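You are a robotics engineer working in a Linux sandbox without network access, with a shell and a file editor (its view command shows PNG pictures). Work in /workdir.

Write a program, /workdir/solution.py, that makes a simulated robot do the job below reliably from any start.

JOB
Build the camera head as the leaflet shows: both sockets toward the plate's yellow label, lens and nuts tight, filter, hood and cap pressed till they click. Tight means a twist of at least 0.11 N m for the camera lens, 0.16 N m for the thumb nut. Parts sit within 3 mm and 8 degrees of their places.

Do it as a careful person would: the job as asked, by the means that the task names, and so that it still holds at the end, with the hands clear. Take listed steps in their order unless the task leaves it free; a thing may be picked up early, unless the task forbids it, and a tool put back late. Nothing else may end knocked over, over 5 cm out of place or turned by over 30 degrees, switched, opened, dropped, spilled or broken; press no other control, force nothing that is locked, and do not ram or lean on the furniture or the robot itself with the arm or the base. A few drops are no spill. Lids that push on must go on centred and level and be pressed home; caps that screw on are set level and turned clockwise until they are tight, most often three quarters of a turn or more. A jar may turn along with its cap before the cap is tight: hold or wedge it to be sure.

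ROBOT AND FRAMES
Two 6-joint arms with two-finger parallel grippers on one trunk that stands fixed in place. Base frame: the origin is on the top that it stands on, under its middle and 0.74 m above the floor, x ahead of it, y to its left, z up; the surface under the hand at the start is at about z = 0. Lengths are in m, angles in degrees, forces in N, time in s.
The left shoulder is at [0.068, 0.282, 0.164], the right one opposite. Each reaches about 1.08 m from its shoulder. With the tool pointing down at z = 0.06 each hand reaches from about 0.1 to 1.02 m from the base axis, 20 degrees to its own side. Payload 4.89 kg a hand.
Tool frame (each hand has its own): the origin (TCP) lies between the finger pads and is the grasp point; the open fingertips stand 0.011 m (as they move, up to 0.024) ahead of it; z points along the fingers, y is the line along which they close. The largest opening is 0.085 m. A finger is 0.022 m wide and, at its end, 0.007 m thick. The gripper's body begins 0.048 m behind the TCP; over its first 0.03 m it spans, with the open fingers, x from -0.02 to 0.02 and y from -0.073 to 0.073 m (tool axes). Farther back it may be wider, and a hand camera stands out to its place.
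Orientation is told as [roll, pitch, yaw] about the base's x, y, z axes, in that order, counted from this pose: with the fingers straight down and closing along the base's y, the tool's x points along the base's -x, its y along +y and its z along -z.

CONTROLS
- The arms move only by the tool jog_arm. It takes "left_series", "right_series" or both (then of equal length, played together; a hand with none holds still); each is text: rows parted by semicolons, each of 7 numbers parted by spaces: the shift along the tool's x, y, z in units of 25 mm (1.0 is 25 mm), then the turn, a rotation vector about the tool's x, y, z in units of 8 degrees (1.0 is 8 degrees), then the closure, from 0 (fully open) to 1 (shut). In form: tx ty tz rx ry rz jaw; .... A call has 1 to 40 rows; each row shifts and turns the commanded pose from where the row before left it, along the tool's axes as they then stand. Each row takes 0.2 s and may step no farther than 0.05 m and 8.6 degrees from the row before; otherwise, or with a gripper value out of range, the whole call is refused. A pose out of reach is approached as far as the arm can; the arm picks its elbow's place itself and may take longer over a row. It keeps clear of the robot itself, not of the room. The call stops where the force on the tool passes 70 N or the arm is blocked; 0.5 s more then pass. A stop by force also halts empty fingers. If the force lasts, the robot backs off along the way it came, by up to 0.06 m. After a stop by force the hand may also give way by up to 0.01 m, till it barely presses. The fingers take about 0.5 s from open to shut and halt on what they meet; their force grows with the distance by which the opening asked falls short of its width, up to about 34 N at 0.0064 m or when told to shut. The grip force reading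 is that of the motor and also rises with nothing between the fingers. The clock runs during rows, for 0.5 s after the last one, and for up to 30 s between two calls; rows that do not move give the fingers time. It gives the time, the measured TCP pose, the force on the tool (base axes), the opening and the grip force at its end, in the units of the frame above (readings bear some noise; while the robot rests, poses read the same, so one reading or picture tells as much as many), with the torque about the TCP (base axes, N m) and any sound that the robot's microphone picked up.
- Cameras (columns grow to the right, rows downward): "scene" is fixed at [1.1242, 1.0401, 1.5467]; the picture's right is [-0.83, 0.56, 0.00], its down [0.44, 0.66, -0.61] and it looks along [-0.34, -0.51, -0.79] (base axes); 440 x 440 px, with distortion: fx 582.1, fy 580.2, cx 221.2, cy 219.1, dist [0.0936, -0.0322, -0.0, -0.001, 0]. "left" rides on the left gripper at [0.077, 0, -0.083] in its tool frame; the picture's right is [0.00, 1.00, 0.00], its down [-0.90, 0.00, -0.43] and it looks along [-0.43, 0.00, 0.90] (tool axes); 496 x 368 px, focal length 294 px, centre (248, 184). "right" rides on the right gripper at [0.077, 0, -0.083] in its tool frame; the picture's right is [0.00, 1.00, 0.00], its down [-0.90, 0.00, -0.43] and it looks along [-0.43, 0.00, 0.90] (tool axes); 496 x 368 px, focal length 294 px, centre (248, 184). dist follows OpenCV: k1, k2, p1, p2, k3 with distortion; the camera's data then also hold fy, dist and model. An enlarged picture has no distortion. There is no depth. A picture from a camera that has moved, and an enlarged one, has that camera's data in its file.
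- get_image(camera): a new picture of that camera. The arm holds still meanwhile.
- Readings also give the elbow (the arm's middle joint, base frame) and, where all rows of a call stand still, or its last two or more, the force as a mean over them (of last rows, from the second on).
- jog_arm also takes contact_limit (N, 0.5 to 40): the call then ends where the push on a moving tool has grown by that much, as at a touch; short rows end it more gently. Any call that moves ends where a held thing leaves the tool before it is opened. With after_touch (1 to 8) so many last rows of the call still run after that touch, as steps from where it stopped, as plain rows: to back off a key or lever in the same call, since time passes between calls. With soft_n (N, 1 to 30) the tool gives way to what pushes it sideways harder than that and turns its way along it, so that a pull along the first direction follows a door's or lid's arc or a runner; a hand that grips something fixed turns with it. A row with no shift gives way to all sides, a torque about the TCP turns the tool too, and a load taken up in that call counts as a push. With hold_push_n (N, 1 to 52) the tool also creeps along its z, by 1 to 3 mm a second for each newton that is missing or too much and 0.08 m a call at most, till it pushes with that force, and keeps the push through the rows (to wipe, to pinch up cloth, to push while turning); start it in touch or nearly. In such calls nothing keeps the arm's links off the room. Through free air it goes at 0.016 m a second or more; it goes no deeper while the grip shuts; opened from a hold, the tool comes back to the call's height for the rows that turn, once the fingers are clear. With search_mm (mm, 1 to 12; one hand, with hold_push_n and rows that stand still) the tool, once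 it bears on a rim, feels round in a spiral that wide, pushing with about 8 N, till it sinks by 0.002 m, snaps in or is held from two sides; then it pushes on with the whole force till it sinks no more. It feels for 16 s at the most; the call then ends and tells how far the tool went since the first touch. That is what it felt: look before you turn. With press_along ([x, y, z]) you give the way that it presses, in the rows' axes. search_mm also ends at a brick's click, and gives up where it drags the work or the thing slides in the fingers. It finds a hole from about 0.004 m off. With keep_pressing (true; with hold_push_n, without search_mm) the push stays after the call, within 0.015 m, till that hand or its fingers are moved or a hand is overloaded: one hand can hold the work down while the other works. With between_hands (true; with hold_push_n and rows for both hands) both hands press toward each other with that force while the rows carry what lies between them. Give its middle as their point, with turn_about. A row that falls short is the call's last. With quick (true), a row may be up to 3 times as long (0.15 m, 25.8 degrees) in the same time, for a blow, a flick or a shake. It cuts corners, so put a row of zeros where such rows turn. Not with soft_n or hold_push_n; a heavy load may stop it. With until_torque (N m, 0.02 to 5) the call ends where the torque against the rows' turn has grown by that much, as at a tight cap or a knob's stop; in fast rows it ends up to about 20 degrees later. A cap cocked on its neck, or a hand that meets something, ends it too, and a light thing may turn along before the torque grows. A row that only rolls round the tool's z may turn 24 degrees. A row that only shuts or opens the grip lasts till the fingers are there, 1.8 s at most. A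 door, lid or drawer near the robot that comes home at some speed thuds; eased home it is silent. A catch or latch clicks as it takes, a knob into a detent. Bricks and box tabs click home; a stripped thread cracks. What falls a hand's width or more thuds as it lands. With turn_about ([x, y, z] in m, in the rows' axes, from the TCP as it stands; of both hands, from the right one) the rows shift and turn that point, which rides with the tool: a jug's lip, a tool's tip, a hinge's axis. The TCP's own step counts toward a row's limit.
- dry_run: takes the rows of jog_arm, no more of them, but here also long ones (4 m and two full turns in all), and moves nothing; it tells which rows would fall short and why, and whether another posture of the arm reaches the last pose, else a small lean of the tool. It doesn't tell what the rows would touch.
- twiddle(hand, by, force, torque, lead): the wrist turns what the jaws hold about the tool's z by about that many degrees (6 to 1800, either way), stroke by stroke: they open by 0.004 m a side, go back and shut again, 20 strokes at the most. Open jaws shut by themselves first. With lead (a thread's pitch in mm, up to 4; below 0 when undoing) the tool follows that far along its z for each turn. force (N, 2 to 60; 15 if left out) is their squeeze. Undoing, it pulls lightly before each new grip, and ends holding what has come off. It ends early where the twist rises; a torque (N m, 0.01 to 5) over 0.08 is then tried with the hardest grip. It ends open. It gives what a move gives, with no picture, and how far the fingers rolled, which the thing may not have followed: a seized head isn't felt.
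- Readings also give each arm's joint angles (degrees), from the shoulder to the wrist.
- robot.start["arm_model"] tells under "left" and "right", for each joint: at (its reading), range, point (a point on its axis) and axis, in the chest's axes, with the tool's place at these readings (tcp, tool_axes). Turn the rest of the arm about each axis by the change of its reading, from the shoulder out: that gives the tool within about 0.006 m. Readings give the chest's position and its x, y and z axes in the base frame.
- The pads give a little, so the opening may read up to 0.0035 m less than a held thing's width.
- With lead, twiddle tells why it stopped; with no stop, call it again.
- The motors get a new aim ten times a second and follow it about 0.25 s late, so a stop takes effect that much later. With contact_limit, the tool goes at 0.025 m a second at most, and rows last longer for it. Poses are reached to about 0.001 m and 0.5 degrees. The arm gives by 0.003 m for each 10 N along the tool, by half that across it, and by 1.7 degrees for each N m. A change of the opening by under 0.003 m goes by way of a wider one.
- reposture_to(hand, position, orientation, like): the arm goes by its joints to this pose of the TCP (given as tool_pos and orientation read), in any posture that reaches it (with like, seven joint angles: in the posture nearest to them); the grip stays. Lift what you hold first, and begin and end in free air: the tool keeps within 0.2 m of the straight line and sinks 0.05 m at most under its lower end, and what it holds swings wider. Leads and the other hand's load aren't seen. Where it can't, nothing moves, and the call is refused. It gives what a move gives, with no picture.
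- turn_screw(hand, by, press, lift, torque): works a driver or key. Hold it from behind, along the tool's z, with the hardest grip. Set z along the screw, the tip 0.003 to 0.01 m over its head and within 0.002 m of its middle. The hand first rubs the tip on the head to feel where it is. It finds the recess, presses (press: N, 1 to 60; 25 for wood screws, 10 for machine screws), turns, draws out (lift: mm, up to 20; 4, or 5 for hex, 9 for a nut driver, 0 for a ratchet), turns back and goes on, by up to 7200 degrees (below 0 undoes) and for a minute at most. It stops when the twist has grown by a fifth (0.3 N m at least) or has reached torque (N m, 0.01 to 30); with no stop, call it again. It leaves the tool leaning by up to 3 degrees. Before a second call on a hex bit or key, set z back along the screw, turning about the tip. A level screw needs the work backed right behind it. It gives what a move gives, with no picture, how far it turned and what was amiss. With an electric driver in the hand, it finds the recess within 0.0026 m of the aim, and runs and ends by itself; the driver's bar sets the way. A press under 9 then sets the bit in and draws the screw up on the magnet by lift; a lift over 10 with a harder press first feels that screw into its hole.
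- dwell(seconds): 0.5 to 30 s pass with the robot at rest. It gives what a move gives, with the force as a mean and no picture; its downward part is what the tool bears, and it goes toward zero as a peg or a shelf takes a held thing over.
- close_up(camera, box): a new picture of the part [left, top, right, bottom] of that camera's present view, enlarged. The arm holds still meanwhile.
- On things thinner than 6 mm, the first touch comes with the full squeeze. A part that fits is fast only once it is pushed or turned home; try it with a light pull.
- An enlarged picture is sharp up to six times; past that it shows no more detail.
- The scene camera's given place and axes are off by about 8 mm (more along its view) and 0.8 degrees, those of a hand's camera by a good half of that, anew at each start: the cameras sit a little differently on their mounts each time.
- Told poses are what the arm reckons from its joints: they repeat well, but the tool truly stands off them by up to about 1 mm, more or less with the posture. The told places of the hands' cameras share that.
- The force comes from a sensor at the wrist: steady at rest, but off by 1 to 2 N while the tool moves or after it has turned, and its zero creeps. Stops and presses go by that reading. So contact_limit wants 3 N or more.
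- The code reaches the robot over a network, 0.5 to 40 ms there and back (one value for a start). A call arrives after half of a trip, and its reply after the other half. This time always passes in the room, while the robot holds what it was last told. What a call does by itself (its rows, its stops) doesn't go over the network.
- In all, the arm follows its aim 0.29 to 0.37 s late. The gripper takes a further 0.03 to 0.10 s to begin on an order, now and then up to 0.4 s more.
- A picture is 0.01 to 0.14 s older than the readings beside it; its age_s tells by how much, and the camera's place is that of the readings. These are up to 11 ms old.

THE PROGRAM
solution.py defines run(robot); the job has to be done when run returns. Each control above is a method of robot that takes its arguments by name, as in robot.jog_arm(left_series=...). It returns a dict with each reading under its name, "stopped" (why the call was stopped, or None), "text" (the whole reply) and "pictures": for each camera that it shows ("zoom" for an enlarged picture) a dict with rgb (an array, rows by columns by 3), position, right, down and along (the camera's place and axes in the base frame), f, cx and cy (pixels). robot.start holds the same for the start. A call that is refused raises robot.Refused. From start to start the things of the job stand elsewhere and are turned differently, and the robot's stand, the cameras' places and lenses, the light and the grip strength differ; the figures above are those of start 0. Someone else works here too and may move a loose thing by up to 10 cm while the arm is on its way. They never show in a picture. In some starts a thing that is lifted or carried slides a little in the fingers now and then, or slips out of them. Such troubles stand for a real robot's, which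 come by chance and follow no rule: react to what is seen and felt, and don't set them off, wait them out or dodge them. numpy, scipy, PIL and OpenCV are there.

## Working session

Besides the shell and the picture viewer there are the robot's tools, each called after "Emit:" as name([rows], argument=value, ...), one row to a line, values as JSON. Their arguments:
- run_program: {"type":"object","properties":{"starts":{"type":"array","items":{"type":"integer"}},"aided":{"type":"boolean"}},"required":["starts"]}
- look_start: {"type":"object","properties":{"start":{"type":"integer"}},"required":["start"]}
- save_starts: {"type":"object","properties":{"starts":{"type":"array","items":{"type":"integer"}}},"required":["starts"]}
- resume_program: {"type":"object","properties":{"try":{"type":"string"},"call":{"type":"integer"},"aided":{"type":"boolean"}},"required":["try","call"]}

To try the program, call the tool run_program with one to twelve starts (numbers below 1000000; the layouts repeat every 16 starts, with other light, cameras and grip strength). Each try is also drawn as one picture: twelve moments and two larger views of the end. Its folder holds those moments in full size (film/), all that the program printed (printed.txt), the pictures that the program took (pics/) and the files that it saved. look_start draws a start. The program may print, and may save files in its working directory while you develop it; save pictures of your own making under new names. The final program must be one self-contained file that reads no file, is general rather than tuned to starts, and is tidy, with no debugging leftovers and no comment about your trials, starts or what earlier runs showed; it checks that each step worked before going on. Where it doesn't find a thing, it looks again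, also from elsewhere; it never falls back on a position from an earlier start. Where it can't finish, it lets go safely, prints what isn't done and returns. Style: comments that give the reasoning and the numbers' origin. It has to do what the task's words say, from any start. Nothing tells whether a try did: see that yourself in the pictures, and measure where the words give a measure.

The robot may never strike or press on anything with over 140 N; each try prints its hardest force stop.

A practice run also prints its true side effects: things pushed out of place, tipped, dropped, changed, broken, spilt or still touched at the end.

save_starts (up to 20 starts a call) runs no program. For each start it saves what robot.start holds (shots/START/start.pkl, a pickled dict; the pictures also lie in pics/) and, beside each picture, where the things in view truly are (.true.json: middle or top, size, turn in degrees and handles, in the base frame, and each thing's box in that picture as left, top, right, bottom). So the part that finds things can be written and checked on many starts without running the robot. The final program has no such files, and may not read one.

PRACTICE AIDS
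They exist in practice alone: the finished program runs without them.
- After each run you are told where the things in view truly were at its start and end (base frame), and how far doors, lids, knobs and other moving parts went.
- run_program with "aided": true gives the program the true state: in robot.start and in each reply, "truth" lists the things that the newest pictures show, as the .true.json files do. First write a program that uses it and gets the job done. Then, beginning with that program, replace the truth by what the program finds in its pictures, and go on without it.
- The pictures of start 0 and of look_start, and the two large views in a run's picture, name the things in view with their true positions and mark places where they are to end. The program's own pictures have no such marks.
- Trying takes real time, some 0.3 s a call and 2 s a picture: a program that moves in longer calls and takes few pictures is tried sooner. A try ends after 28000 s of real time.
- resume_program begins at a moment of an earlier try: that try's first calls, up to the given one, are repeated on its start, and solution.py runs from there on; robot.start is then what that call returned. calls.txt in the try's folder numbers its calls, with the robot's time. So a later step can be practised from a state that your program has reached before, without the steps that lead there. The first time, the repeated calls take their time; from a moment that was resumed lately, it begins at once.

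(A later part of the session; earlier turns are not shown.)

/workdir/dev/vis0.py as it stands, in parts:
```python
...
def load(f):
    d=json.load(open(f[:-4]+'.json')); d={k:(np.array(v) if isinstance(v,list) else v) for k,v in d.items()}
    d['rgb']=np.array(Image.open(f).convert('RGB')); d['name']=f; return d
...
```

```bash
cd /workdir && n=$(grep -n "regrip diffuser" runs/029_start414/log.txt | head -1 | cut -d: -f1); tail -n +$((n-12)) runs/029_start414/log.txt | cut -c1-220 | head -60; echo ------; n=$(grep -n "regrip diffuser" runs/029_start400/log.txt | head -1 | cut -d: -f1); tail -n +$n runs/029_start400/log.txt | cut -c1-220 | head -24; grep -h "leaflet" runs/029_start4*/log.txt | cut -c1-100
```

```text
[236 460.6] plate <[511.9, 97.2, 0.0] r[-0.0, 0.0, -14.2]> 0.55
[237 460.6] sitting ring light [0.55, -0.13, -0.24] -0.11 0.83
    (238 465.2) l jog p=[300.5, 250.5, 599.6] o=[0.1, 0.1, -35.1] F=[-0.6, -1.1, -1.8] w=84.9  
    (239 469.0) r jog p=[450.7, -0.2, 420.4] o=[0.3, 0.1, 165.1] F=[0.9, -0.2, -1.6] w=85.2  
[240 469.0] leaflet <[292.5, 47.2, 0.0] r[0.0, 0.0, 7.0]> 0.77
    (241 473.4) r jog p=[299.8, -251.1, 599.3] o=[-0.1, -0.1, 55.1] F=[-0.9, 0.1, 0.0] w=85.2  
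    (242 476.9) l jog p=[542.0, 293.3, 375.2] o=[20.7, 14.9, 5.6] F=[-0.1, -7.3, -4.0] w=84.9  
    (244 482.4) l jog p=[384.9, 432.4, 201.6] o=[22.8, 34.0, -52.9] F=[0.7, 0.1, 1.0] w=84.9  
    (246 488.1) l jog p=[432.2, 365.8, 160.3] o=[-4.5, -24.3, 101.0] F=[-1.0, -18.1, -8.9] w=84.9  
    (248 491.6) l jog p=[489.8, 460.2, 201.2] o=[-15.1, 0.3, -180.0] F=[-0.3, -21.0, -12.6] w=84.9  
[249 491.6] locate diffuser ((4001.70 0.13 0.79) (3973.26 0.14 0.79) (3972.41 0.12 0.79) (3499.35 0.29 0.79) (3488.08 0.36 0.79) (3481.91 0.36 0.79) (2132.86 0.15 0.64) (2126.42 0.14 0.65) (1846.60 0.31 0.65) (1803.86 0.
[249 491.6] examine diffuser [420.0, 510.25, 15.0] <[419.2, 510.8, 0.2] r[-0.0, 0.2, 137.9]> 0.79
[249 491.6] regrip diffuser 4.52 left lean 34.87 35.00 tilt 0.13 0.00 room [506.24, 241.77, 27.73] wrist 72.96 61.21
    (250 501.8) l jog p=[461.5, 504.2, 88.0] o=[0.0, -34.9, 88.0] F=[-1.2, -16.4, -7.6] w=30.9  
    (251 505.6) l jog{'contact_limit': 5.0} p=[460.9, 504.6, 28.6] o=[0.0, -34.8, 88.0] F=[0.0, 0.2, 0.2] w=30.9  
    (252 506.9) l jog p=[460.9, 504.6, 28.6] o=[0.0, -34.8, 88.0] F=[-0.6, -0.2, 0.0] w=0.0  
    (253 507.9) l jog p=[460.9, 504.6, 28.5] o=[0.0, -34.8, 88.0] F=[-0.4, -0.2, 0.2] w=30.9  
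    (254 509.2) l jog p=[461.1, 504.6, 88.2] o=[0.0, -34.8, 88.0] F=[0.9, -0.4, -0.9] w=30.9  
[254 509.2] SETBACK the diffuser could not be taken up
    (255 514.5) l jog p=[299.6, 250.5, 600.4] o=[0.0, -0.1, -34.8] F=[1.1, 16.3, 7.3] w=85.2  
    (256 518.4) r jog p=[450.1, -0.0, 419.8] o=[0.2, 0.0, 165.0] F=[0.8, -0.2, -1.7] w=85.2  
[257 518.4] leaflet <[313.5, 45.7, 0.0] r[0.0, 0.0, 1.5]> 0.75
    (258 522.8) r jog p=[300.3, -250.7, 598.8] o=[0.0, 0.0, 54.9] F=[-0.5, 0.0, 0.2] w=85.2  
    (259 526.3) l jog p=[541.1, 395.7, 398.1] o=[5.0, 16.1, 1.4] F=[2.2, 10.0, 3.0] w=85.2  
    (261 532.3) l jog p=[374.3, 493.1, 212.6] o=[7.2, 34.4, -77.8] F=[2.2, 19.2, 9.5] w=85.2  
    (263 537.3) l jog p=[351.6, 424.1, 175.9] o=[10.3, -17.5, 58.7] F=[1.7, 2.7, 0.9] w=85.2  
    (265 541.5) l jog p=[456.0, 480.6, 195.8] o=[-20.0, 0.1, -179.8] F=[0.6, -5.1, -4.5] w=85.2  
[266 541.5] locate diffuser ((4013.15 0.08 0.80) (4012.37 0.09 0.80) (4007.25 0.09 0.80) (3492.60 0.16 0.80) (3487.59 0.15 0.80) (3484.94 0.15 0.80) (2202.73 0.08 0.66) (2162.41 0.07 0.65) (1893.99 0.11 0.65) (1868.28 0.
[266 541.5] examine diffuser [386.0, 546.57, 15.0] <[374.3, 559.4, 0.1] r[-0.1, 0.0, -99.6]> 0.80
[266 541.5] SETBACK the fingers cannot get at the diffuser
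    (267 558.2) l jog p=[300.5, 251.1, 600.2] o=[-0.1, 0.1, -35.1] F=[1.0, 15.5, 6.3] w=85.2  
    (268 562.0) r jog p=[449.9, -0.0, 420.0] o=[-0.1, 0.1, 165.0] F=[1.0, -0.2, -1.9] w=85.2  
[269 562.0] leaflet <[313.4, 45.4, 0.0] r[0.0, 0.0, 1.5]> 0.75
    (270 566.3) r jog p=[301.1, -250.3, 600.1] o=[0.0, 0.2, 55.1] F=[-0.3, 0.1, -0.1] w=85.2  
    (271 569.8) l jog p=[541.3, 396.0, 397.4] o=[5.0, 16.1, 1.3] F=[1.8, 10.1, 2.8] w=85.2  
    (273 577.7) l jog p=[429.1, 498.2, 204.1] o=[-23.9, 19.0, -143.9] F=[2.1, 24.3, 12.2] w=85.2  
    (275 581.5) l jog p=[322.3, 481.7, 198.4] o=[28.3, 21.6, -34.5] F=[1.6, 15.3, 8.3] w=85.2  
    (277 585.9) l jog p=[363.5, 425.3, 172.1] o=[3.7, -19.6, 79.4] F=[0.5, 0.3, -1.1] w=85.2  
[278 585.9] locate diffuser ((4104.70 0.15 0.80) (4079.52 0.15 0.80) (4074.94 0.15 0.80) (3543.71 0.19 0.80) (3532.40 0.19 0.80) (3523.04 0.19 0.80) (2201.65 0.13 0.65) (2141.62 0.12 0.65) (1923.66 0.18 0.65) (1905.63 0.
[278 585.9] examine diffuser [376.0, 555.27, 15.0] <[374.4, 559.6, 0.2] r[0.2, 0.0, 140.4]> 0.80
[278 585.9] SETBACK the fingers cannot get at the diffuser
    (279 599.2) l jog p=[299.8, 250.7, 600.5] o=[0.0, 0.2, -35.1] F=[0.3, 15.6, 6.4] w=85.2  
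    (280 603.1) r jog p=[450.4, 0.0, 421.1] o=[-0.2, -0.1, 164.9] F=[1.2, -0.4, -1.1] w=85.2  
[281 603.1] leaflet <[313.3, 45.8, 0.0] r[0.0, 0.0, 1.5]> 0.77
    (282 607.3) r jog p=[300.3, -250.4, 600.5] o=[-0.1, 0.2, 55.1] F=[-0.8, 0.0, 0.2] w=85.2  
    (283 610.8) l jog p=[541.7, 395.1, 397.3] o=[5.2, 15.9, 1.5] F=[1.2, 9.6, 2.9] w=85.2  
    (285 617.5) l jog p=[430.0, 498.5, 204.5] o=[-23.8, 18.9, -144.0] F=[2.2, 23.8, 11.5] w=85.2  
    (287 621.4) l jog p=[322.3, 482.3, 199.0] o=[28.0, 21.7, -34.8] F=[1.1, 14.4, 8.1] w=85.2  
    (289 625.8) l jog p=[363.5, 425.1, 172.2] o=[3.8, -19.7, 79.3] F=[1.2, 0.0, -1.7] w=85.2  
[290 625.8] locate diffuser ((4066.75 0.10 0.80) (4064.96 0.10 0.80) (4022.38 0.10 0.80) (3524.30 0.13 0.80) (3513.51 0.14 0.80) (3481.72 0.13 0.80) (2124.35 0.08 0.65) (2098.57 0.09 0.65) (1855.20 0.14 0.65) (1844.68 0.
[290 625.8] examine diffuser [376.0, 555.76, 15.0] <[374.6, 559.4, 0.1] r[0.0, 0.1, 20.4]> 0.80
[290 625.8] SETBACK the fingers cannot get at the diffuser
    (291 637.6) l jog p=[300.0, 249.5, 599.7] o=[-0.1, -0.2, -34.9] F=[0.9, 15.2, 6.6] w=85.2  
    (292 641.5) r jog p=[450.3, 0.0, 420.7] o=[-0.1, 0.0, 164.9] F=[1.2, -0.4, -1.8] w=85.2  
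[293 641.5] leaflet <[313.6, 45.5, 0.0] r[0.0, 0.0, 1.5]> 0.75
    (294 645.8) r jog p=[300.4, -250.3, 599.9] o=[0.2, 0.1, 55.0] F=[-0.3, 0.0, -0.2] w=85.2  
    (295 649.2) l jog p=[541.8, 395.9, 397.7] o=[5.1, 15.9, 1.4] F=[1.5, 10.1, 2.8] w=85.2  
    (297 657.1) l jog p=[428.9, 500.2, 204.3] o=[-24.0, 18.9, -144.2] F=[1.7, 23.8, 11.6] w=85.2  
    (299 660.9) l jog p=[322.0, 483.6, 198.6] o=[28.2, 21.7, -34.2] F=[1.4, 14.7, 7.4] w=85.2  
    (301 665.3) l jog p=[363.6, 426.3, 172.1] o=[3.9, -19.6, 79.2] F=[0.8, 0.1, -1.2] w=85.2  
------
[248 478.9] regrip diffuser 10.70 left lean 0.05 0.00 tilt 0.05 0.00 room [489.38, 310.88, 25.82] wrist -150.87 71.50
    (249 494.2) l jog p=[434.6, 477.7, 199.7] o=[0.1, 0.1, -121.4] F=[-0.5, 0.0, -1.1] w=30.9  
    (250 495.6) l jog p=[434.6, 478.4, 86.1] o=[0.0, 0.0, -121.2] F=[-0.6, 0.5, -0.4] w=30.9  
    (251 499.4) l jog{'contact_limit': 5.0} p=[434.7, 478.6, 25.1] o=[0.1, 0.1, -121.2] F=[-0.1, -0.1, -0.1] w=30.9  
    (252 500.6) l jog p=[434.7, 478.7, 25.2] o=[0.1, 0.1, -121.2] F=[0.0, -0.3, -0.2] w=21.6  
    (253 503.6) l jog{'contact_limit': 12} p=[434.4, 478.4, 86.0] o=[0.1, 0.0, -121.2] F=[-0.2, 0.3, -1.0] w=21.6  
    (254 511.0) l jog p=[490.0, 310.8, 56.1] o=[-0.4, 0.0, 74.9] F=[1.2, -0.9, 0.5] w=21.6  
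    (255 515.1) l jog{'contact_limit': 4.0} p=[489.7, 310.9, 25.3] o=[0.1, -0.1, 74.9] F=[0.1, 0.1, -0.2] w=21.6 stopped in row 18 (left hand): the force on the tool changed by as much as was asked; the commanded pose no
    (256 516.1) l jog p=[489.7, 310.9, 25.2] o=[0.1, -0.1, 74.9] F=[0.4, -0.1, -0.2] w=25.5  
    (257 518.5) l jog p=[489.8, 310.7, 199.8] o=[0.0, -0.1, 74.9] F=[0.5, 0.0, -0.5] w=25.5  
    (258 522.5) l jog p=[300.6, 250.1, 600.1] o=[-0.1, 0.2, -35.2] F=[-0.5, 0.7, -1.1] w=85.2  
    (259 526.3) r jog p=[449.0, 0.9, 421.0] o=[0.2, 0.1, 165.3] F=[-0.2, -1.1, 0.7] w=85.2  
[260 526.3] leaflet <[272.3, 6.5, 0.0] r[0.0, 0.0, 3.0]> 0.75
    (261 530.5) r jog p=[299.7, -250.7, 600.0] o=[0.3, -0.1, 55.4] F=[0.9, -0.1, -0.3] w=85.2  
    (262 535.7) l jog p=[601.3, 231.9, 190.4] o=[-19.8, -0.2, 179.8] F=[-2.2, 0.9, -0.9] w=85.2  
    (264 538.5) l jog p=[565.5, 325.4, 209.6] o=[-5.0, 8.7, -120.3] F=[-1.5, 0.2, -1.8] w=85.2  
    (266 542.3) l jog p=[464.7, 323.7, 201.9] o=[0.1, 0.0, -20.1] F=[-0.3, 0.3, -0.9] w=85.2  
[267 542.3] locate diffuser ((4145.76 0.09 0.79) (4135.22 0.10 0.79) (4098.36 0.10 0.79) (3601.71 0.12 0.79) (3586.54 0.13 0.79) (3559.79 0.13 0.79) (2168.25 0.08 0.64) (1927.61 0.09 0.62) (1857.16 0.13 0.64) (1647.03 0.
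[267 542.3] examine diffuser [530.27, 300.01, 3.88] <[530.3, 300.8, 0.1] r[0.1, 0.1, 65.0]> 0.79
[267 542.3] fetch diffuser <[530.3, 300.8, 0.0] r[0.0, 0.0, 65.0]> yaw 34.96 merit -1.45 clear 17.70
    (268 552.4) l jog p=[554.5, 266.4, 85.7] o=[0.2, 0.2, 34.9] F=[-0.5, 0.7, -0.3] w=28.8  
[269 552.4] sight <[530.3, 300.7, -0.0] r[-0.0, -0.0, 65.0]> 0.89
    (270 553.6) l jog p=[554.4, 266.4, 45.3] o=[0.1, 0.1, 34.9] F=[-0.2, 0.1, -0.1] w=28.8  
    (271 555.2) l jog{'contact_limit': 5.0} p=[554.5, 266.6, 25.7] o=[0.1, 0.2, 34.9] F=[0.2, 0.1, 0.2] w=28.8  
[3 8.8] leaflet <[269.7, 8.4, -0.0] r[-0.0, -0.0, 2.4]> 0.75
[28 60.3] leaflet <[271.7, 6.0, 0.0] r[0.0, 0.0, 3.0]> 0.75
[239 457.4] leaflet <[272.0, 6.2, 0.0] r[0.0, 0.0, 3.1]> 0.75
[260 526.3] leaflet <[272.3, 6.5, 0.0] r[0.0, 0.0, 3.0]> 0.75
[3 8.7] leaflet <[238.8, 90.0, 0.0] r[0.0, 0.0, 1.1]> 0.29
[6 17.5] leaflet <[274.1, 111.2, 0.0] r[-0.0, 0.0, 5.5]> 0.81
[32 72.7] leaflet <[226.9, 91.0, -0.0] r[0.0, 0.0, 4.1]> 0.40
[35 81.4] leaflet <[281.1, 108.7, 0.0] r[-0.0, 0.0, 5.8]> 0.77
[251 498.9] leaflet <[237.6, 95.9, 0.0] r[-0.0, -0.0, 0.7]> 0.35
[254 507.8] leaflet <[304.8, 108.9, 0.0] r[-0.0, 0.0, -0.5]> 0.75
[273 569.1] leaflet <[310.1, 105.2, 0.0] r[0.0, 0.0, -1.7]> 0.75
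[287 607.7] leaflet <[310.2, 105.4, 0.0] r[0.0, 0.0, -1.7]> 0.75
[340 836.2] leaflet <[309.9, 105.5, 0.0] r[0.0, 0.0, -1.7]> 0.75
[361 901.8] leaflet <[310.2, 105.3, 0.0] r[0.0, 0.0, -1.7]> 0.75
[394 1088.7] leaflet <[310.0, 105.3, 0.0] r[0.0, 0.0, -1.6]> 0.75
[415 1149.7] leaflet <[311.9, 105.2, 0.0] r[0.0, 0.0, -2.2]> 0.75
[3 8.3] leaflet <[301.8, 77.9, 0.0] r[0.0, 0.0, 9.2]> 0.79
[28 59.8] leaflet <[303.2, 73.0, 0.0] r[0.0, 0.0, 9.2]> 0.75
[113 270.4] leaflet <[303.2, 72.9, 0.0] r[0.0, 0.0, 9.1]> 0.77
[262 518.9] leaflet <[313.7, 65.6, 0.0] r[0.0, 0.0, 8.0]> 0.77
[282 577.8] leaflet <[331.5, 66.1, 0.0] r[0.0, 0.0, 3.2]> 0.77
[300 620.8] leaflet <[331.6, 66.1, 0.0] r[0.0, 0.0, 3.1]> 0.77
[353 842.5] leaflet <[331.6, 66.2, 0.0] r[0.0, 0.0, 3.1]> 0.75
[373 899.4] leaflet <[332.2, 66.3, 0.0] r[0.0, 0.0, 3.0]> 0.75
[406 1085.6] leaflet <[332.3, 66.5, 0.0] r[0.0, 0.0, 3.0]> 0.75
[426 1142.9] leaflet <[332.2, 62.6, 0.0] r[0.0, 0.0, 3.4]> 0.75
[444 1185.5] leaflet <[332.3, 62.7, 0.0] r[0.0, 0.0, 3.4]> 0.73
[552 1518.3] leaflet <[332.5, 63.0, 0.0] r[0.0, 0.0, 3.4]> 0.71
[664 1873.4] leaflet <[332.3, 62.9, 0.0] r[0.0, 0.0, 3.3]> 0.75
[778 2233.6] leaflet <[332.1, 63.0, 0.0] r[0.0, 0.0, 3.4]> 0.71
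[887 2579.8] leaflet <[332.1, 62.7, 0.0] r[0.0, 0.0, 3.3]> 0.71
[3 8.8] leaflet <[284.1, 45.0, 0.0] r[0.0, 0.0, 7.3]> 0.77
[28 61.6] leaflet <[292.7, 47.0, 0.0] r[0.0, 0.0, 7.0]> 0.75
[240 469.0] leaflet <[292.5, 47.2, 0.0] r[0.0, 0.0, 7.0]> 0.77
[257 518.4] leaflet <[313.5, 45.7, 0.0] r[0.0, 0.0, 1.5]> 0.75
[269 562.0] leaflet <[313.4, 45.4, 0.0] r[0.0, 0.0, 1.5]> 0.75
[281 603.1] leaflet <[313.3, 45.8, 0.0] r[0.0, 0.0, 1.5]> 0.77
[293 641.5] leaflet <[313.6, 45.5, 0.0] r[0.0, 0.0, 1.5]> 0.75
[305 683.5] leaflet <[313.3, 45.8, 0.0] r[0.0, 0.0, 1.5]> 0.75
```

```bash
cd /workdir && grep -E "^\[" runs/029_start413/log.txt | grep -E "SETBACK|regrip|examine|shove|leaflet" | cut -c1-230; echo; grep -E "^\[" runs/029_start406/log.txt | grep -E "SETBACK|regrip|examine|shove|leaflet" | cut -c1-230;  echo; grep -E "^\[" runs/029_start400/log.txt | grep -E "SETBACK|regrip|examine|shove|leaflet" | cut -c1-230
```

```text
[3 8.3] leaflet <[301.8, 77.9, 0.0] r[0.0, 0.0, 9.2]> 0.79
[28 59.8] leaflet <[303.2, 73.0, 0.0] r[0.0, 0.0, 9.2]> 0.75
[107 257.4] SETBACK the filter slipped out of the fingers
[113 270.4] leaflet <[303.2, 72.9, 0.0] r[0.0, 0.0, 9.1]> 0.77
[121 289.6] examine filter [466.0, -28.66, 15.0] <[465.7, -17.2, 0.0] r[-0.1, 0.1, -9.0]> 0.86
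[262 518.9] leaflet <[313.7, 65.6, 0.0] r[0.0, 0.0, 8.0]> 0.77
[271 541.2] examine diffuser [396.0, 447.07, 15.0] <[393.9, 447.5, 0.1] r[-0.1, 0.0, -123.3]> 0.79
[271 541.2] regrip diffuser 12.89 left lean 0.09 0.00 tilt 0.09 0.00 room [493.58, 378.97, 25.82] wrist -35.50 -72.67
[282 577.8] leaflet <[331.5, 66.1, 0.0] r[0.0, 0.0, 3.2]> 0.77
[289 596.1] examine diffuser [529.41, 400.85, 3.39] <[529.2, 400.7, 0.2] r[-0.0, 0.1, -49.0]> 0.78
[297 612.3] SETBACK the diffuser slipped out of the fingers
[300 620.8] leaflet <[331.6, 66.1, 0.0] r[0.0, 0.0, 3.1]> 0.77
[309 639.2] examine diffuser [518.0, 397.4, 15.0] <[526.8, 398.5, 0.1] r[-0.1, -0.1, -49.9]> 0.79
[353 842.5] leaflet <[331.6, 66.2, 0.0] r[0.0, 0.0, 3.1]> 0.75
[362 864.1] examine nut [498.0, 538.49, 15.0] <[497.7, 539.9, 0.0] r[0.0, -0.0, 23.9]> 0.87
[362 864.1] regrip nut 15.36 left lean 35.00 35.00 tilt 0.02 0.00 room [528.65, 394.95, 28.67] wrist 83.41 75.63
[373 899.4] leaflet <[332.2, 66.3, 0.0] r[0.0, 0.0, 3.0]> 0.75
[380 915.3] examine nut [530.36, 399.53, 5.5] <[530.6, 399.1, 0.0] r[-0.0, 0.0, 0.8]> 0.85
[406 1085.6] leaflet <[332.3, 66.5, 0.0] r[0.0, 0.0, 3.0]> 0.75
[415 1108.1] examine nut [648.0, 392.29, 15.0] <[650.1, 393.1, 0.0] r[0.0, -0.0, 13.8]> 0.89
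[415 1108.1] regrip nut 19.08 left lean 5.02 5.00 tilt 0.03 0.00 room [579.49, 398.11, 27.99] wrist 68.36 64.43
[426 1142.9] leaflet <[332.2, 62.6, 0.0] r[0.0, 0.0, 3.4]> 0.75
[433 1161.7] examine nut [579.7, 400.8, 6.12] <[580.5, 401.0, 0.0] r[-0.0, -0.0, 19.8]> 0.85
[441 1176.2] SETBACK the nut slipped out of the fingers
[444 1185.5] leaflet <[332.3, 62.7, 0.0] r[0.0, 0.0, 3.4]> 0.73
[453 1208.1] examine nut [506.0, 135.79, 15.0] <[503.5, 136.8, 0.0] r[0.0, 0.0, 4.0]> 0.11
[459 1227.2] examine nut [454.0, 173.79, 15.0] <[460.0, 169.8, 0.0] r[0.0, -0.0, 44.1]> 0.00
[465 1243.8] examine nut [404.0, 105.79, 15.0] <[399.8, 115.5, 40.7] r[0.9, 16.1, 6.5]> 0.17
[474 1268.0] examine nut [480.0, 48.15, 15.0] <[479.5, 43.6, 16.0] r[-4.9, 4.5, 0.0]> 0.00
[481 1287.3] examine nut [444.36, 104.58, 138.0] <[451.2, 89.5, 138.2] r[16.4, 0.9, 5.7]> 0.47
[488 1309.7] examine nut [451.4, 87.54, 144.93] <[480.7, 89.7, 111.3] r[4.6, 8.3, 5.7]> 0.46
[494 1330.0] examine nut [481.72, 89.22, 118.19] <[450.2, 109.6, 84.7] r[40.7, 20.1, 4.4]> 0.51
[501 1353.4] examine nut [452.61, 105.18, 89.66] <[445.8, 98.2, 119.1] r[8.5, 26.7, 37.1]> 0.53
[507 1373.0] examine nut [475.82, 139.83, 138.0] <[489.1, 114.5, 107.6] r[-4.5, -14.9, -1.7]> 0.42
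[514 1392.9] examine nut [487.29, 115.09, 114.34] <[485.1, 112.8, 127.0] r[0.4, 33.3, 2.7]> 0.52
[520 1406.3] examine nut [488.95, 112.82, 132.88] <[491.1, 113.4, 132.2] r[28.0, 16.3, 8.6]> 0.49
[526 1418.1] examine nut [398.09, 114.2, 138.0] <[421.6, 113.6, 155.5] r[0.1, -20.3, 6.1]> 0.43
[532 1432.8] examine nut [419.21, 113.48, 162.05] <[428.8, 112.5, 160.4] r[10.5, 4.9, -1.7]> 0.46
[539 1454.7] examine nut [459.15, 59.71, 138.0] <[484.4, 81.1, 111.3] r[-7.7, -8.7, -1.8]> 0.44
[539 1454.7] regrip nut 6.99 left lean 2.47 30.00 tilt 27.53 0.00 room [580.9, 396.63, 32.38] wrist -154.59 -72.21
[545 1501.1] SETBACK the nut could not be taken up
[552 1518.3] leaflet <[332.5, 63.0, 0.0] r[0.0, 0.0, 3.4]> 0.71
[561 1537.7] examine nut [404.0, 102.14, 15.0] <[402.3, 115.2, 43.6] r[-0.0, -39.7, -24.0]> 0.10
[568 1557.5] examine nut [428.0, 36.14, 15.0] <[426.0, 38.1, 0.0] r[-0.0, -0.0, 1.0]> 0.00
[575 1580.1] examine nut [480.0, 46.14, 15.0] <[482.0, 48.8, 10.0] r[5.7, 0.0, 5.7]> 0.00
[584 1607.1] examine nut [506.0, 135.5, 15.0] <[504.0, 139.5, 0.0] r[-0.0, 0.0, -4.2]> 0.00
[590 1628.1] examine nut [448.0, 173.5, 15.0] <[460.0, 169.5, 0.0] r[0.0, -0.0, 44.1]> 0.00
[597 1649.4] examine nut [444.51, 104.16, 138.0] <[452.5, 90.2, 138.0] r[12.9, 8.1, -5.9]> 0.46
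[604 1671.8] examine nut [453.41, 88.62, 144.78] <[481.5, 91.7, 112.0] r[-4.9, 19.7, -159.0]> 0.47
[610 1692.3] examine nut [482.24, 90.07, 118.78] <[450.8, 101.2, 85.2] r[-12.0, 28.7, -1.6]> 0.50
[617 1715.6] examine nut [454.12, 102.56, 91.15] <[451.2, 113.1, 117.5] r[14.1, -150.3, 25.8]> 0.59
[623 1732.3] examine nut [448.32, 110.58, 111.62] <[443.3, 108.6, 141.3] r[9.4, 35.5, -4.1]> 0.57
[629 1748.9] examine nut [475.98, 139.4, 138.0] <[488.2, 114.2, 106.5] r[3.5, -4.6, -5.4]> 0.41
[636 1770.0] examine nut [487.57, 113.81, 113.49] <[490.6, 113.7, 135.1] r[-36.1, 22.1, -1.2]> 0.54
[642 1784.6] examine nut [493.08, 117.73, 140.32] <[492.1, 112.0, 132.3] r[-29.2, 27.7, 0.6]> 0.49
[648 1796.8] examine nut [398.26, 113.79, 138.0] <[419.2, 110.2, 155.4] r[-11.7, 0.5, 4.7]> 0.48
[654 1812.5] examine nut [419.19, 111.6, 162.26] <[429.4, 110.2, 158.5] r[8.6, 4.0, -2.8]> 0.46
[661 1835.3] examine nut [459.3, 59.28, 138.0] <[482.6, 91.4, 115.0] r[52.2, -9.0, -2.9]> 0.49
[661 1835.3] SETBACK the fingers cannot get at the nut
[664 1873.4] leaflet <[332.3, 62.9, 0.0] r[0.0, 0.0, 3.3]> 0.75
[673 1896.3] examine nut [506.0, 134.9, 15.0] <[504.0, 138.9, 0.0] r[0.0, 0.0, 5.7]> 0.00
[679 1916.4] examine nut [450.0, 172.9, 15.0] <[458.0, 170.9, 0.0] r[-0.0, 0.0, 6.5]> 0.00
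[685 1932.8] examine nut [404.0, 106.9, 15.0] <[400.9, 116.3, 43.8] r[2.0, -5.3, -40.7]> 0.14
[694 1954.6] examine nut [426.0, 37.64, 15.0] <[428.0, 37.6, 0.0] r[-0.0, 0.0, 0.9]> 0.00
[700 1977.4] examine nut [480.0, 47.64, 15.0] <[480.0, 47.6, 0.0] r[0.0, 0.0, 4.3]> 0.00
[707 1997.8] examine nut [444.51, 104.16, 138.0] <[453.0, 89.5, 137.7] r[22.9, 1.5, -3.2]> 0.45
[714 2020.8] examine nut [453.07, 86.78, 144.1] <[482.9, 99.1, 114.1] r[46.0, -2.7, -0.5]> 0.47
[720 2041.0] examine nut [482.57, 94.05, 118.98] <[455.2, 104.8, 86.7] r[12.8, 8.7, -7.6]> 0.48
[727 2064.9] examine nut [456.12, 103.18, 93.43] <[446.9, 95.2, 121.2] r[8.4, 26.7, 34.9]> 0.54
[733 2085.2] examine nut [475.98, 139.4, 138.0] <[485.6, 113.1, 101.8] r[-7.3, 13.6, -5.2]> 0.44
[740 2106.7] examine nut [487.29, 113.9, 108.57] <[488.2, 113.7, 135.7] r[-36.1, 38.5, 0.3]> 0.50
[746 2120.9] examine nut [492.28, 117.51, 139.96] <[492.1, 118.5, 134.6] r[13.5, 24.4, -2.8]> 0.49
[752 2132.8] examine nut [398.26, 113.79, 138.0] <[420.2, 110.1, 155.1] r[-12.4, -9.0, 1.1]> 0.47
[758 2148.9] examine nut [419.1, 111.56, 161.82] <[433.6, 109.3, 160.4] r[-6.6, -10.7, 7.4]> 0.49
[765 2171.5] examine nut [459.3, 59.28, 138.0] <[480.2, 88.1, 117.7] r[10.2, -40.4, 118.1]> 0.48
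[765 2171.5] regrip nut 9.99 left lean 2.47 30.00 tilt 27.53 0.00 room [579.1, 396.63, 32.38] wrist 24.64 73.49
[771 2217.2] SETBACK the nut could not be taken up
[778 2233.6] leaflet <[332.1, 63.0, 0.0] r[0.0, 0.0, 3.4]> 0.71
[786 2251.0] examine nut [426.0, 38.25, 15.0] <[430.0, 38.3, 0.0] r[0.0, 0.0, 5.7]> 0.00
[793 2270.2] examine nut [404.0, 102.25, 15.0] <[401.4, 117.2, 42.7] r[1.3, -5.4, -40.7]> 0.16
[800 2293.7] examine nut [482.0, 46.25, 15.0] <[480.0, 48.3, 0.0] r[0.0, 0.0, -0.5]> 0.00
[809 2317.9] examine nut [506.0, 133.8, 15.0] <[503.9, 131.5, 8.0] r[-2.1, 1.5, 44.1]> 0.00
[815 2339.1] examine nut [450.0, 173.8, 15.0] <[458.0, 169.8, 0.0] r[-0.0, -0.0, 55.9]> 0.00
[822 2360.3] examine nut [444.44, 104.48, 138.0] <[452.7, 90.0, 137.6] r[8.9, 12.0, -6.4]> 0.47
[829 2383.7] examine nut [454.03, 88.89, 144.41] <[481.8, 94.6, 112.2] r[20.1, 6.5, -7.2]> 0.45
[835 2404.0] examine nut [482.38, 92.12, 118.72] <[451.5, 104.0, 85.9] r[4.2, 28.3, 7.0]> 0.55
[842 2427.5] examine nut [454.82, 103.69, 92.08] <[448.8, 96.8, 121.4] r[13.4, 34.7, 35.6]> 0.59
[849 2453.1] examine nut [452.99, 96.58, 127.01] <[452.5, 105.9, 85.9] r[28.5, 9.9, -1.2]> 0.52
[856 2475.6] examine nut [475.89, 139.75, 138.0] <[488.7, 116.0, 108.2] r[-2.4, -12.6, -1.9]> 0.39
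[862 2494.3] examine nut [398.18, 114.08, 138.0] <[421.5, 109.3, 152.5] r[-4.5, -7.5, 4.9]> 0.48
[868 2510.3] examine nut [420.59, 109.81, 159.43] <[431.2, 109.1, 158.9] r[-4.9, -11.3, 11.8]> 0.43
[875 2532.8] examine nut [459.26, 59.61, 138.0] <[477.7, 85.9, 111.9] r[14.6, 21.5, -6.2]> 0.50
[875 2532.8] regrip nut 7.35 right lean 21.61 15.00 tilt 36.61 0.00 room [533.25, -312.87, 28.83] wrist 143.83 70.59
[880 2562.6] SETBACK the nut could not be taken up
[887 2579.8] leaflet <[332.1, 62.7, 0.0] r[0.0, 0.0, 3.3]> 0.71
[895 2597.0] examine nut [428.0, 37.95, 15.0] <[428.0, 37.9, 0.0] r[0.0, -0.0, 1.3]> 0.00
[902 2616.2] examine nut [404.0, 101.95, 15.0] <[402.3, 115.0, 43.6] r[-0.0, -39.7, -24.0]> 0.10
[908 2631.9] examine nut [502.0, 129.95, 15.0] <[482.6, 94.6, 0.0] r[0.0, -0.0, 4.0]> 0.12
[916 2654.1] examine nut [452.0, 172.99, 15.0] <[458.0, 171.0, 0.0] r[-0.0, 0.0, 7.0]> 0.00
[923 2675.6] examine nut [444.57, 104.42, 138.0] <[455.7, 91.2, 137.2] r[10.2, -15.7, 0.5]> 0.49
[930 2697.4] examine nut [453.87, 89.93, 143.82] <[481.3, 91.6, 111.4] r[6.2, 7.2, 5.6]> 0.45
[936 2717.2] examine nut [482.19, 90.88, 118.26] <[451.6, 101.3, 84.8] r[-8.5, 22.5, -1.1]> 0.50
[943 2739.6] examine nut [454.23, 102.28, 91.19] <[459.0, 118.3, 114.5] r[5.0, 19.0, -5.2]> 0.56
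[949 2757.4] examine nut [461.22, 117.59, 121.05] <[488.0, 110.2, 131.2] r[-23.2, 19.2, 5.8]> 0.54
[955 2771.5] examine nut [490.1, 113.03, 137.28] <[490.8, 112.4, 133.7] r[-3.0, 22.3, -5.6]> 0.48
[961 2786.7] examine nut [476.04, 139.67, 138.0] <[483.4, 112.4, 107.1] r[-29.1, 31.8, 6.3]> 0.47
[968 2807.2] examine nut [486.77, 115.88, 112.26] <[491.8, 109.7, 128.4] r[-17.3, 21.3, -5.3]> 0.41
[974 2818.8] examine nut [398.31, 114.04, 138.0] <[423.4, 108.3, 152.1] r[-8.9, -18.6, 0.4]> 0.46
[980 2834.4] examine nut [421.15, 109.37, 158.65] <[436.7, 104.9, 157.9] r[-13.9, -18.5, 6.3]> 0.52
[987 2856.6] examine nut [459.37, 59.54, 138.0] <[483.6, 81.7, 109.0] r[-6.2, -10.4, 0.3]> 0.46
[987 2856.6] SETBACK the fingers cannot get at the nut

[3 8.7] leaflet <[238.8, 90.0, 0.0] r[0.0, 0.0, 1.1]> 0.29
[6 17.5] leaflet <[274.1, 111.2, 0.0] r[-0.0, 0.0, 5.5]> 0.81
[32 72.7] leaflet <[226.9, 91.0, -0.0] r[0.0, 0.0, 4.1]> 0.40
[35 81.4] leaflet <[281.1, 108.7, 0.0] r[-0.0, 0.0, 5.8]> 0.77
[251 498.9] leaflet <[237.6, 95.9, 0.0] r[-0.0, -0.0, 0.7]> 0.35
[254 507.8] leaflet <[304.8, 108.9, 0.0] r[-0.0, 0.0, -0.5]> 0.75
[262 528.0] examine diffuser [492.0, 504.86, 15.0] <[491.3, 506.2, 0.0] r[-0.1, 0.0, 122.5]> 0.78
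[262 528.0] regrip diffuser 9.45 left lean 34.95 35.00 tilt 0.05 0.00 room [390.66, 384.35, 27.73] wrist -52.29 -65.69
[273 569.1] leaflet <[310.1, 105.2, 0.0] r[0.0, 0.0, -1.7]> 0.75
[280 585.1] examine diffuser [431.34, 399.83, 4.08] <[430.9, 401.9, 0.1] r[-0.1, 0.0, 97.0]> 0.80
[284 597.6] SETBACK the fingers met something over the diffuser
[287 607.7] leaflet <[310.2, 105.4, 0.0] r[0.0, 0.0, -1.7]> 0.75
[296 629.1] examine diffuser [444.0, 347.25, 15.0] <[445.5, 332.9, 0.1] r[-0.1, 0.0, 99.2]> 0.78
[340 836.2] leaflet <[309.9, 105.5, 0.0] r[0.0, 0.0, -1.7]> 0.75
[349 857.9] examine nut [642.0, 335.13, 15.0] <[644.8, 333.1, 0.0] r[0.1, 0.0, -8.7]> 0.87
[349 857.9] regrip nut 18.76 left lean 15.05 15.00 tilt 0.05 0.00 room [554.75, 300.93, 29.12] wrist -118.88 -69.43
[361 901.8] leaflet <[310.2, 105.3, 0.0] r[0.0, 0.0, -1.7]> 0.75
[368 917.4] examine nut [554.32, 299.98, 5.96] <[554.5, 299.7, 0.0] r[-0.0, -0.0, -21.8]> 0.84
[394 1088.7] leaflet <[310.0, 105.3, 0.0] r[0.0, 0.0, -1.6]> 0.75
[403 1107.4] examine nut [598.0, 427.52, 15.0] <[600.0, 426.2, 0.0] r[-0.0, -0.0, 14.1]> 0.87
[403 1107.4] regrip nut 17.36 left lean 19.97 20.00 tilt 0.06 0.00 room [555.12, 299.55, 29.09] wrist -106.54 -66.64
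[415 1149.7] leaflet <[311.9, 105.2, 0.0] r[0.0, 0.0, -2.2]> 0.75
[422 1165.1] examine nut [554.83, 299.75, 6.88] <[554.9, 299.7, 0.0] r[-0.0, -0.0, -15.8]> 0.83

[3 8.8] leaflet <[269.7, 8.4, -0.0] r[-0.0, -0.0, 2.4]> 0.75
[28 60.3] leaflet <[271.7, 6.0, 0.0] r[0.0, 0.0, 3.0]> 0.75
[239 457.4] leaflet <[272.0, 6.2, 0.0] r[0.0, 0.0, 3.1]> 0.75
[248 478.9] examine diffuser [402.0, 498.31, 15.0] <[397.7, 499.7, 0.2] r[0.1, 0.0, -131.1]> 0.78
[248 478.9] regrip diffuser 10.70 left lean 0.05 0.00 tilt 0.05 0.00 room [489.38, 310.88, 25.82] wrist -150.87 71.50
[260 526.3] leaflet <[272.3, 6.5, 0.0] r[0.0, 0.0, 3.0]> 0.75
[267 542.3] examine diffuser [530.27, 300.01, 3.88] <[530.3, 300.8, 0.1] r[0.1, 0.1, 65.0]> 0.79
```

```bash
cd /workdir && python3 - <<'E'
import pickle,numpy as np
st=pickle.load(open('shots/0/start.pkl','rb'))
for s in ('left','right'):
    m=st['arm_model'][s]
    for k,v in m.items(): print(s,k,v)
E
grep -l reposture dev/*.py src_v*/*.py; grep -E "^\[" runs/029_start413/log.txt | sed -n '/slipped out/,$p' | grep -n "nut slipped"; sed -n '/^    (439 /,/^    (450 /p' runs/029_start413/log.txt | cut -c1-200
```

```text
left at [-3.09, -10.6, 0.0, 114.65, 104.14, 89.96, -3.11]
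left range [[-170.0, 170.0], [-95.0, 112.0], [0.0, 0.0], [2.0, 164.0], [-66.0, 273.0], [-170.0, 170.0], [-175.0, 175.0]]
left point [[0.06, 0.42, 0.0], [0.0674, 0.2822, 0.0], [0.0674, 0.2822, 0.0], [-0.0177, 0.4088, 0.4178], [0.362, 0.4293, 0.3226], [0.3689, 0.3025, 0.3226], [0.4689, 0.3078, 0.2228]]
left axis [[0.0, 0.0, -1.0], [-0.0539, 0.9985, 0.0], [0.0, 0.0, 0.0], [-0.0539, 0.9985, 0.0], [0.0539, -0.9985, 0.0], [0.9985, 0.0539, 0.0015], [-0.0016, 0.0006, 1.0]]
left slides [False, False, False, False, False, False, False]
left tcp [0.4691, 0.3077, 0.0807]
left tool_axes [[-1.0, 0.0004, -0.0016], [0.0004, 1.0, -0.0006], [0.0016, -0.0006, -1.0]]
right at [18.84, 10.65, 0.0, 90.31, 100.97, 90.07, 18.83]
right range [[-170.0, 170.0], [-95.0, 112.0], [0.0, 0.0], [2.0, 164.0], [-66.0, 273.0], [-170.0, 170.0], [-175.0, 175.0]]
right point [[0.06, -0.42, 0.0], [0.0154, -0.2894, 0.0], [0.0154, -0.2894, 0.0], [0.132, -0.388, 0.4177], [0.4963, -0.2637, 0.3432], [0.4553, -0.1435, 0.3432], [0.55, -0.1113, 0.2432]]
right axis [[0.0, 0.0, 1.0], [-0.323, 0.9464, 0.0], [0.0, 0.0, 0.0], [-0.323, 0.9464, 0.0], [0.323, -0.9464, 0.0], [-0.9464, -0.323, -0.0002], [0.0006, -0.001, -1.0]]
right slides [False, False, False, False, False, False, False]
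right tcp [0.55, -0.1115, 0.1012]
right tool_axes [[-1.0, -0.0002, -0.0006], [-0.0002, 1.0, -0.001], [0.0006, -0.001, -1.0]]
143:[441 1176.2] SETBACK the nut slipped out of the fingers
```

View /workdir/runs/029_start413/film.png

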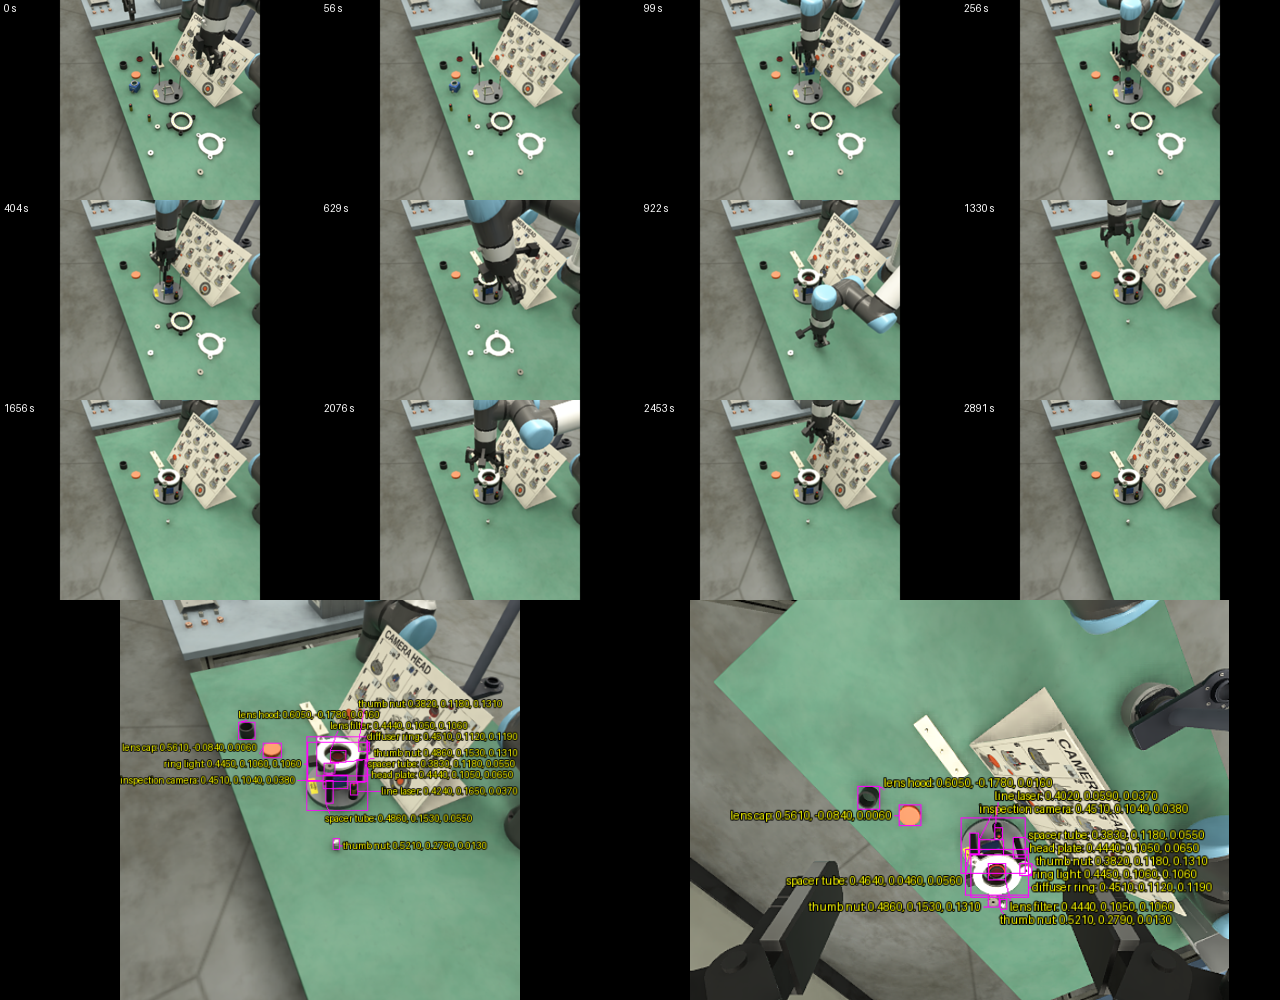

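```bash
cd /workdir && grep -h "SETBACK" runs/02[0-2]*/log.txt runs/029*/log.txt | sed 's/^\[[^]]*\] //' | sort | uniq -c | sort -rn; echo; grep -l "not where it was\|met something" runs/02[0-9]*/log.txt | while read f; do echo $f $(grep -E "not where it was|met something" $f | cut -c1-70 | head -3); done; sed -n '/^\[280 /,/^\[287 /p' runs/029_start406/log.txt | cut -c1-200; cat dev/off.py
```

```text
      5 SETBACK the fingers cannot get at the diffuser
      3 SETBACK the plate is not where it was
      3 SETBACK the nut could not be taken up
      2 SETBACK the fingers cannot get at the nut
      1 SETBACK the spacer slipped out of the fingers
      1 SETBACK the nut slipped out of the fingers
      1 SETBACK the laser slipped out of the fingers
      1 SETBACK the fingers met something over the diffuser
      1 SETBACK the filter slipped out of the fingers
      1 SETBACK the diffuser slipped out of the fingers
      1 SETBACK the diffuser could not be taken up
      1 SETBACK the camera does not go onto its seat

runs/020_start0/log.txt [195 343.2] SETBACK the plate is not where it was [208 370.9] SETBACK the plate is not where it was
runs/020_start6/log.txt [376 1026.7] SETBACK the plate is not where it was
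runs/029_start406/log.txt [284 597.6] SETBACK the fingers met something over the diffuser
[280 585.1] locate diffuser ((4337.52 0.07 0.80) (4294.90 0.06 0.80) (4260.78 0.05 0.80) (3762.32 0.08 0.80) (3727.73 0.08 0.80) (3706.30 0.07 0.80) (2255.85 0.06 0.65) (2250.44 0.05 0.65) (1964.17 0.
[280 585.1] examine diffuser [431.34, 399.83, 4.08] <[430.9, 401.9, 0.1] r[-0.1, 0.0, 97.0]> 0.80
[280 585.1] fetch diffuser <[430.9, 401.9, 0.0] r[0.0, 0.0, 97.0]> yaw 127.00 merit -0.31 clear 47.67
    (281 594.6) l jog p=[396.7, 376.4, 85.6] o=[-0.1, -0.3, 127.0] F=[-3.1, -2.2, 9.0] w=28.7  
[282 594.6] sight <[431.0, 401.7, -0.1] r[-0.0, 0.0, 97.0]> 0.90
    (283 595.9) l jog p=[397.7, 376.3, 45.0] o=[-0.1, 0.1, 127.0] F=[-2.9, -1.8, 9.6] w=28.7  
    (284 597.6) l jog{'contact_limit': 5.0} p=[398.5, 376.3, 33.2] o=[-0.2, 0.1, 127.1] F=[0.3, -0.4, 0.3] w=28.7 stopped in row 5 (left hand): the force on the tool changed by as much as was asked; t
[284 597.6] SETBACK the fingers met something over the diffuser
    (285 603.8) l jog p=[299.9, 250.1, 600.3] o=[0.0, 0.0, -34.8] F=[2.5, 2.2, -7.9] w=85.3  
    (286 607.7) r jog p=[449.1, 0.8, 419.1] o=[0.3, 0.0, 165.0] F=[-0.8, 0.1, 1.2] w=85.3  
[287 607.7] leaflet <[310.2, 105.4, 0.0] r[0.0, 0.0, -1.7]> 0.75
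import sys,json,glob,time,re,os;sys.path.insert(0,'dev')
exec(''.join(open('src/%s.py'%n).read() for n in ('a_vision','a2_solids','b_parts','b2_locate','c_hand','e_grip','e2_leaflet')))
LOG=[]
def log(*a): LOG.append(a)
from vis0 import load,sheet
def mk(c): return Pose().nudged(np.array(c)*[MM,MM,MM,.017453,.017453,.017453])
NM={'head plate':PLATE,'inspection camera':CAMERA,'camera lens':LENS,'lens filter':FILTER,'lens hood':HOOD,'lens cap':CAP,'spacer tube':TUBE,'line laser':LASER,'thumb nut':NUT,'ring light':RING,'diffuser ring':DIFFUSER}
def mounts(run):
    M={}
    for l in open(run+'/log.txt'):
        m=re.search(r'calibrate (\w+) <(\[.*?\]) r(\[.*?\])>',l)
        if m: M[m[1]]=mk(eval(m[2])+eval(m[3]))
    return M
def foot(t):
    p=NM[t['name']];y=t['yaw']-90;c=np.array([*t['centre'][:2],p.stand*MM])
    if p is CAMERA: c-=7*MM*heading(y)
    if p is DIFFUSER: c+=9.7*MM*heading(y)
    return upright(c,y)
def draw(v,pose,o,sc=2):
    im=cv2.resize(np.clip(v.image,0,255).astype(np.uint8),None,fx=sc,fy=sc,interpolation=cv2.INTER_AREA if sc<1 else cv2.INTER_CUBIC)
    if pose is None: return im
    o=o[((v.camera.p-pose(o[:,:3]))*(o[:,6:9]@pose.R.T)).sum(1)>0]
    for u,w in (v.pixels(pose(o[:,:3]))+.5)*sc-.5:
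        if 0<=u<im.shape[1]-1 and 0<=w<im.shape[0]-1: cv2.circle(im,(int(round(u*8)),int(round(w*8))),7,(255,0,255),-1,cv2.LINE_AA,3)
    return im
def view(f,M,g=None):
    p=load(f);b=mat_balance(p['rgb'])
    return View(p,b if b is not None else (g if g is not None else np.ones(3)),M)
```

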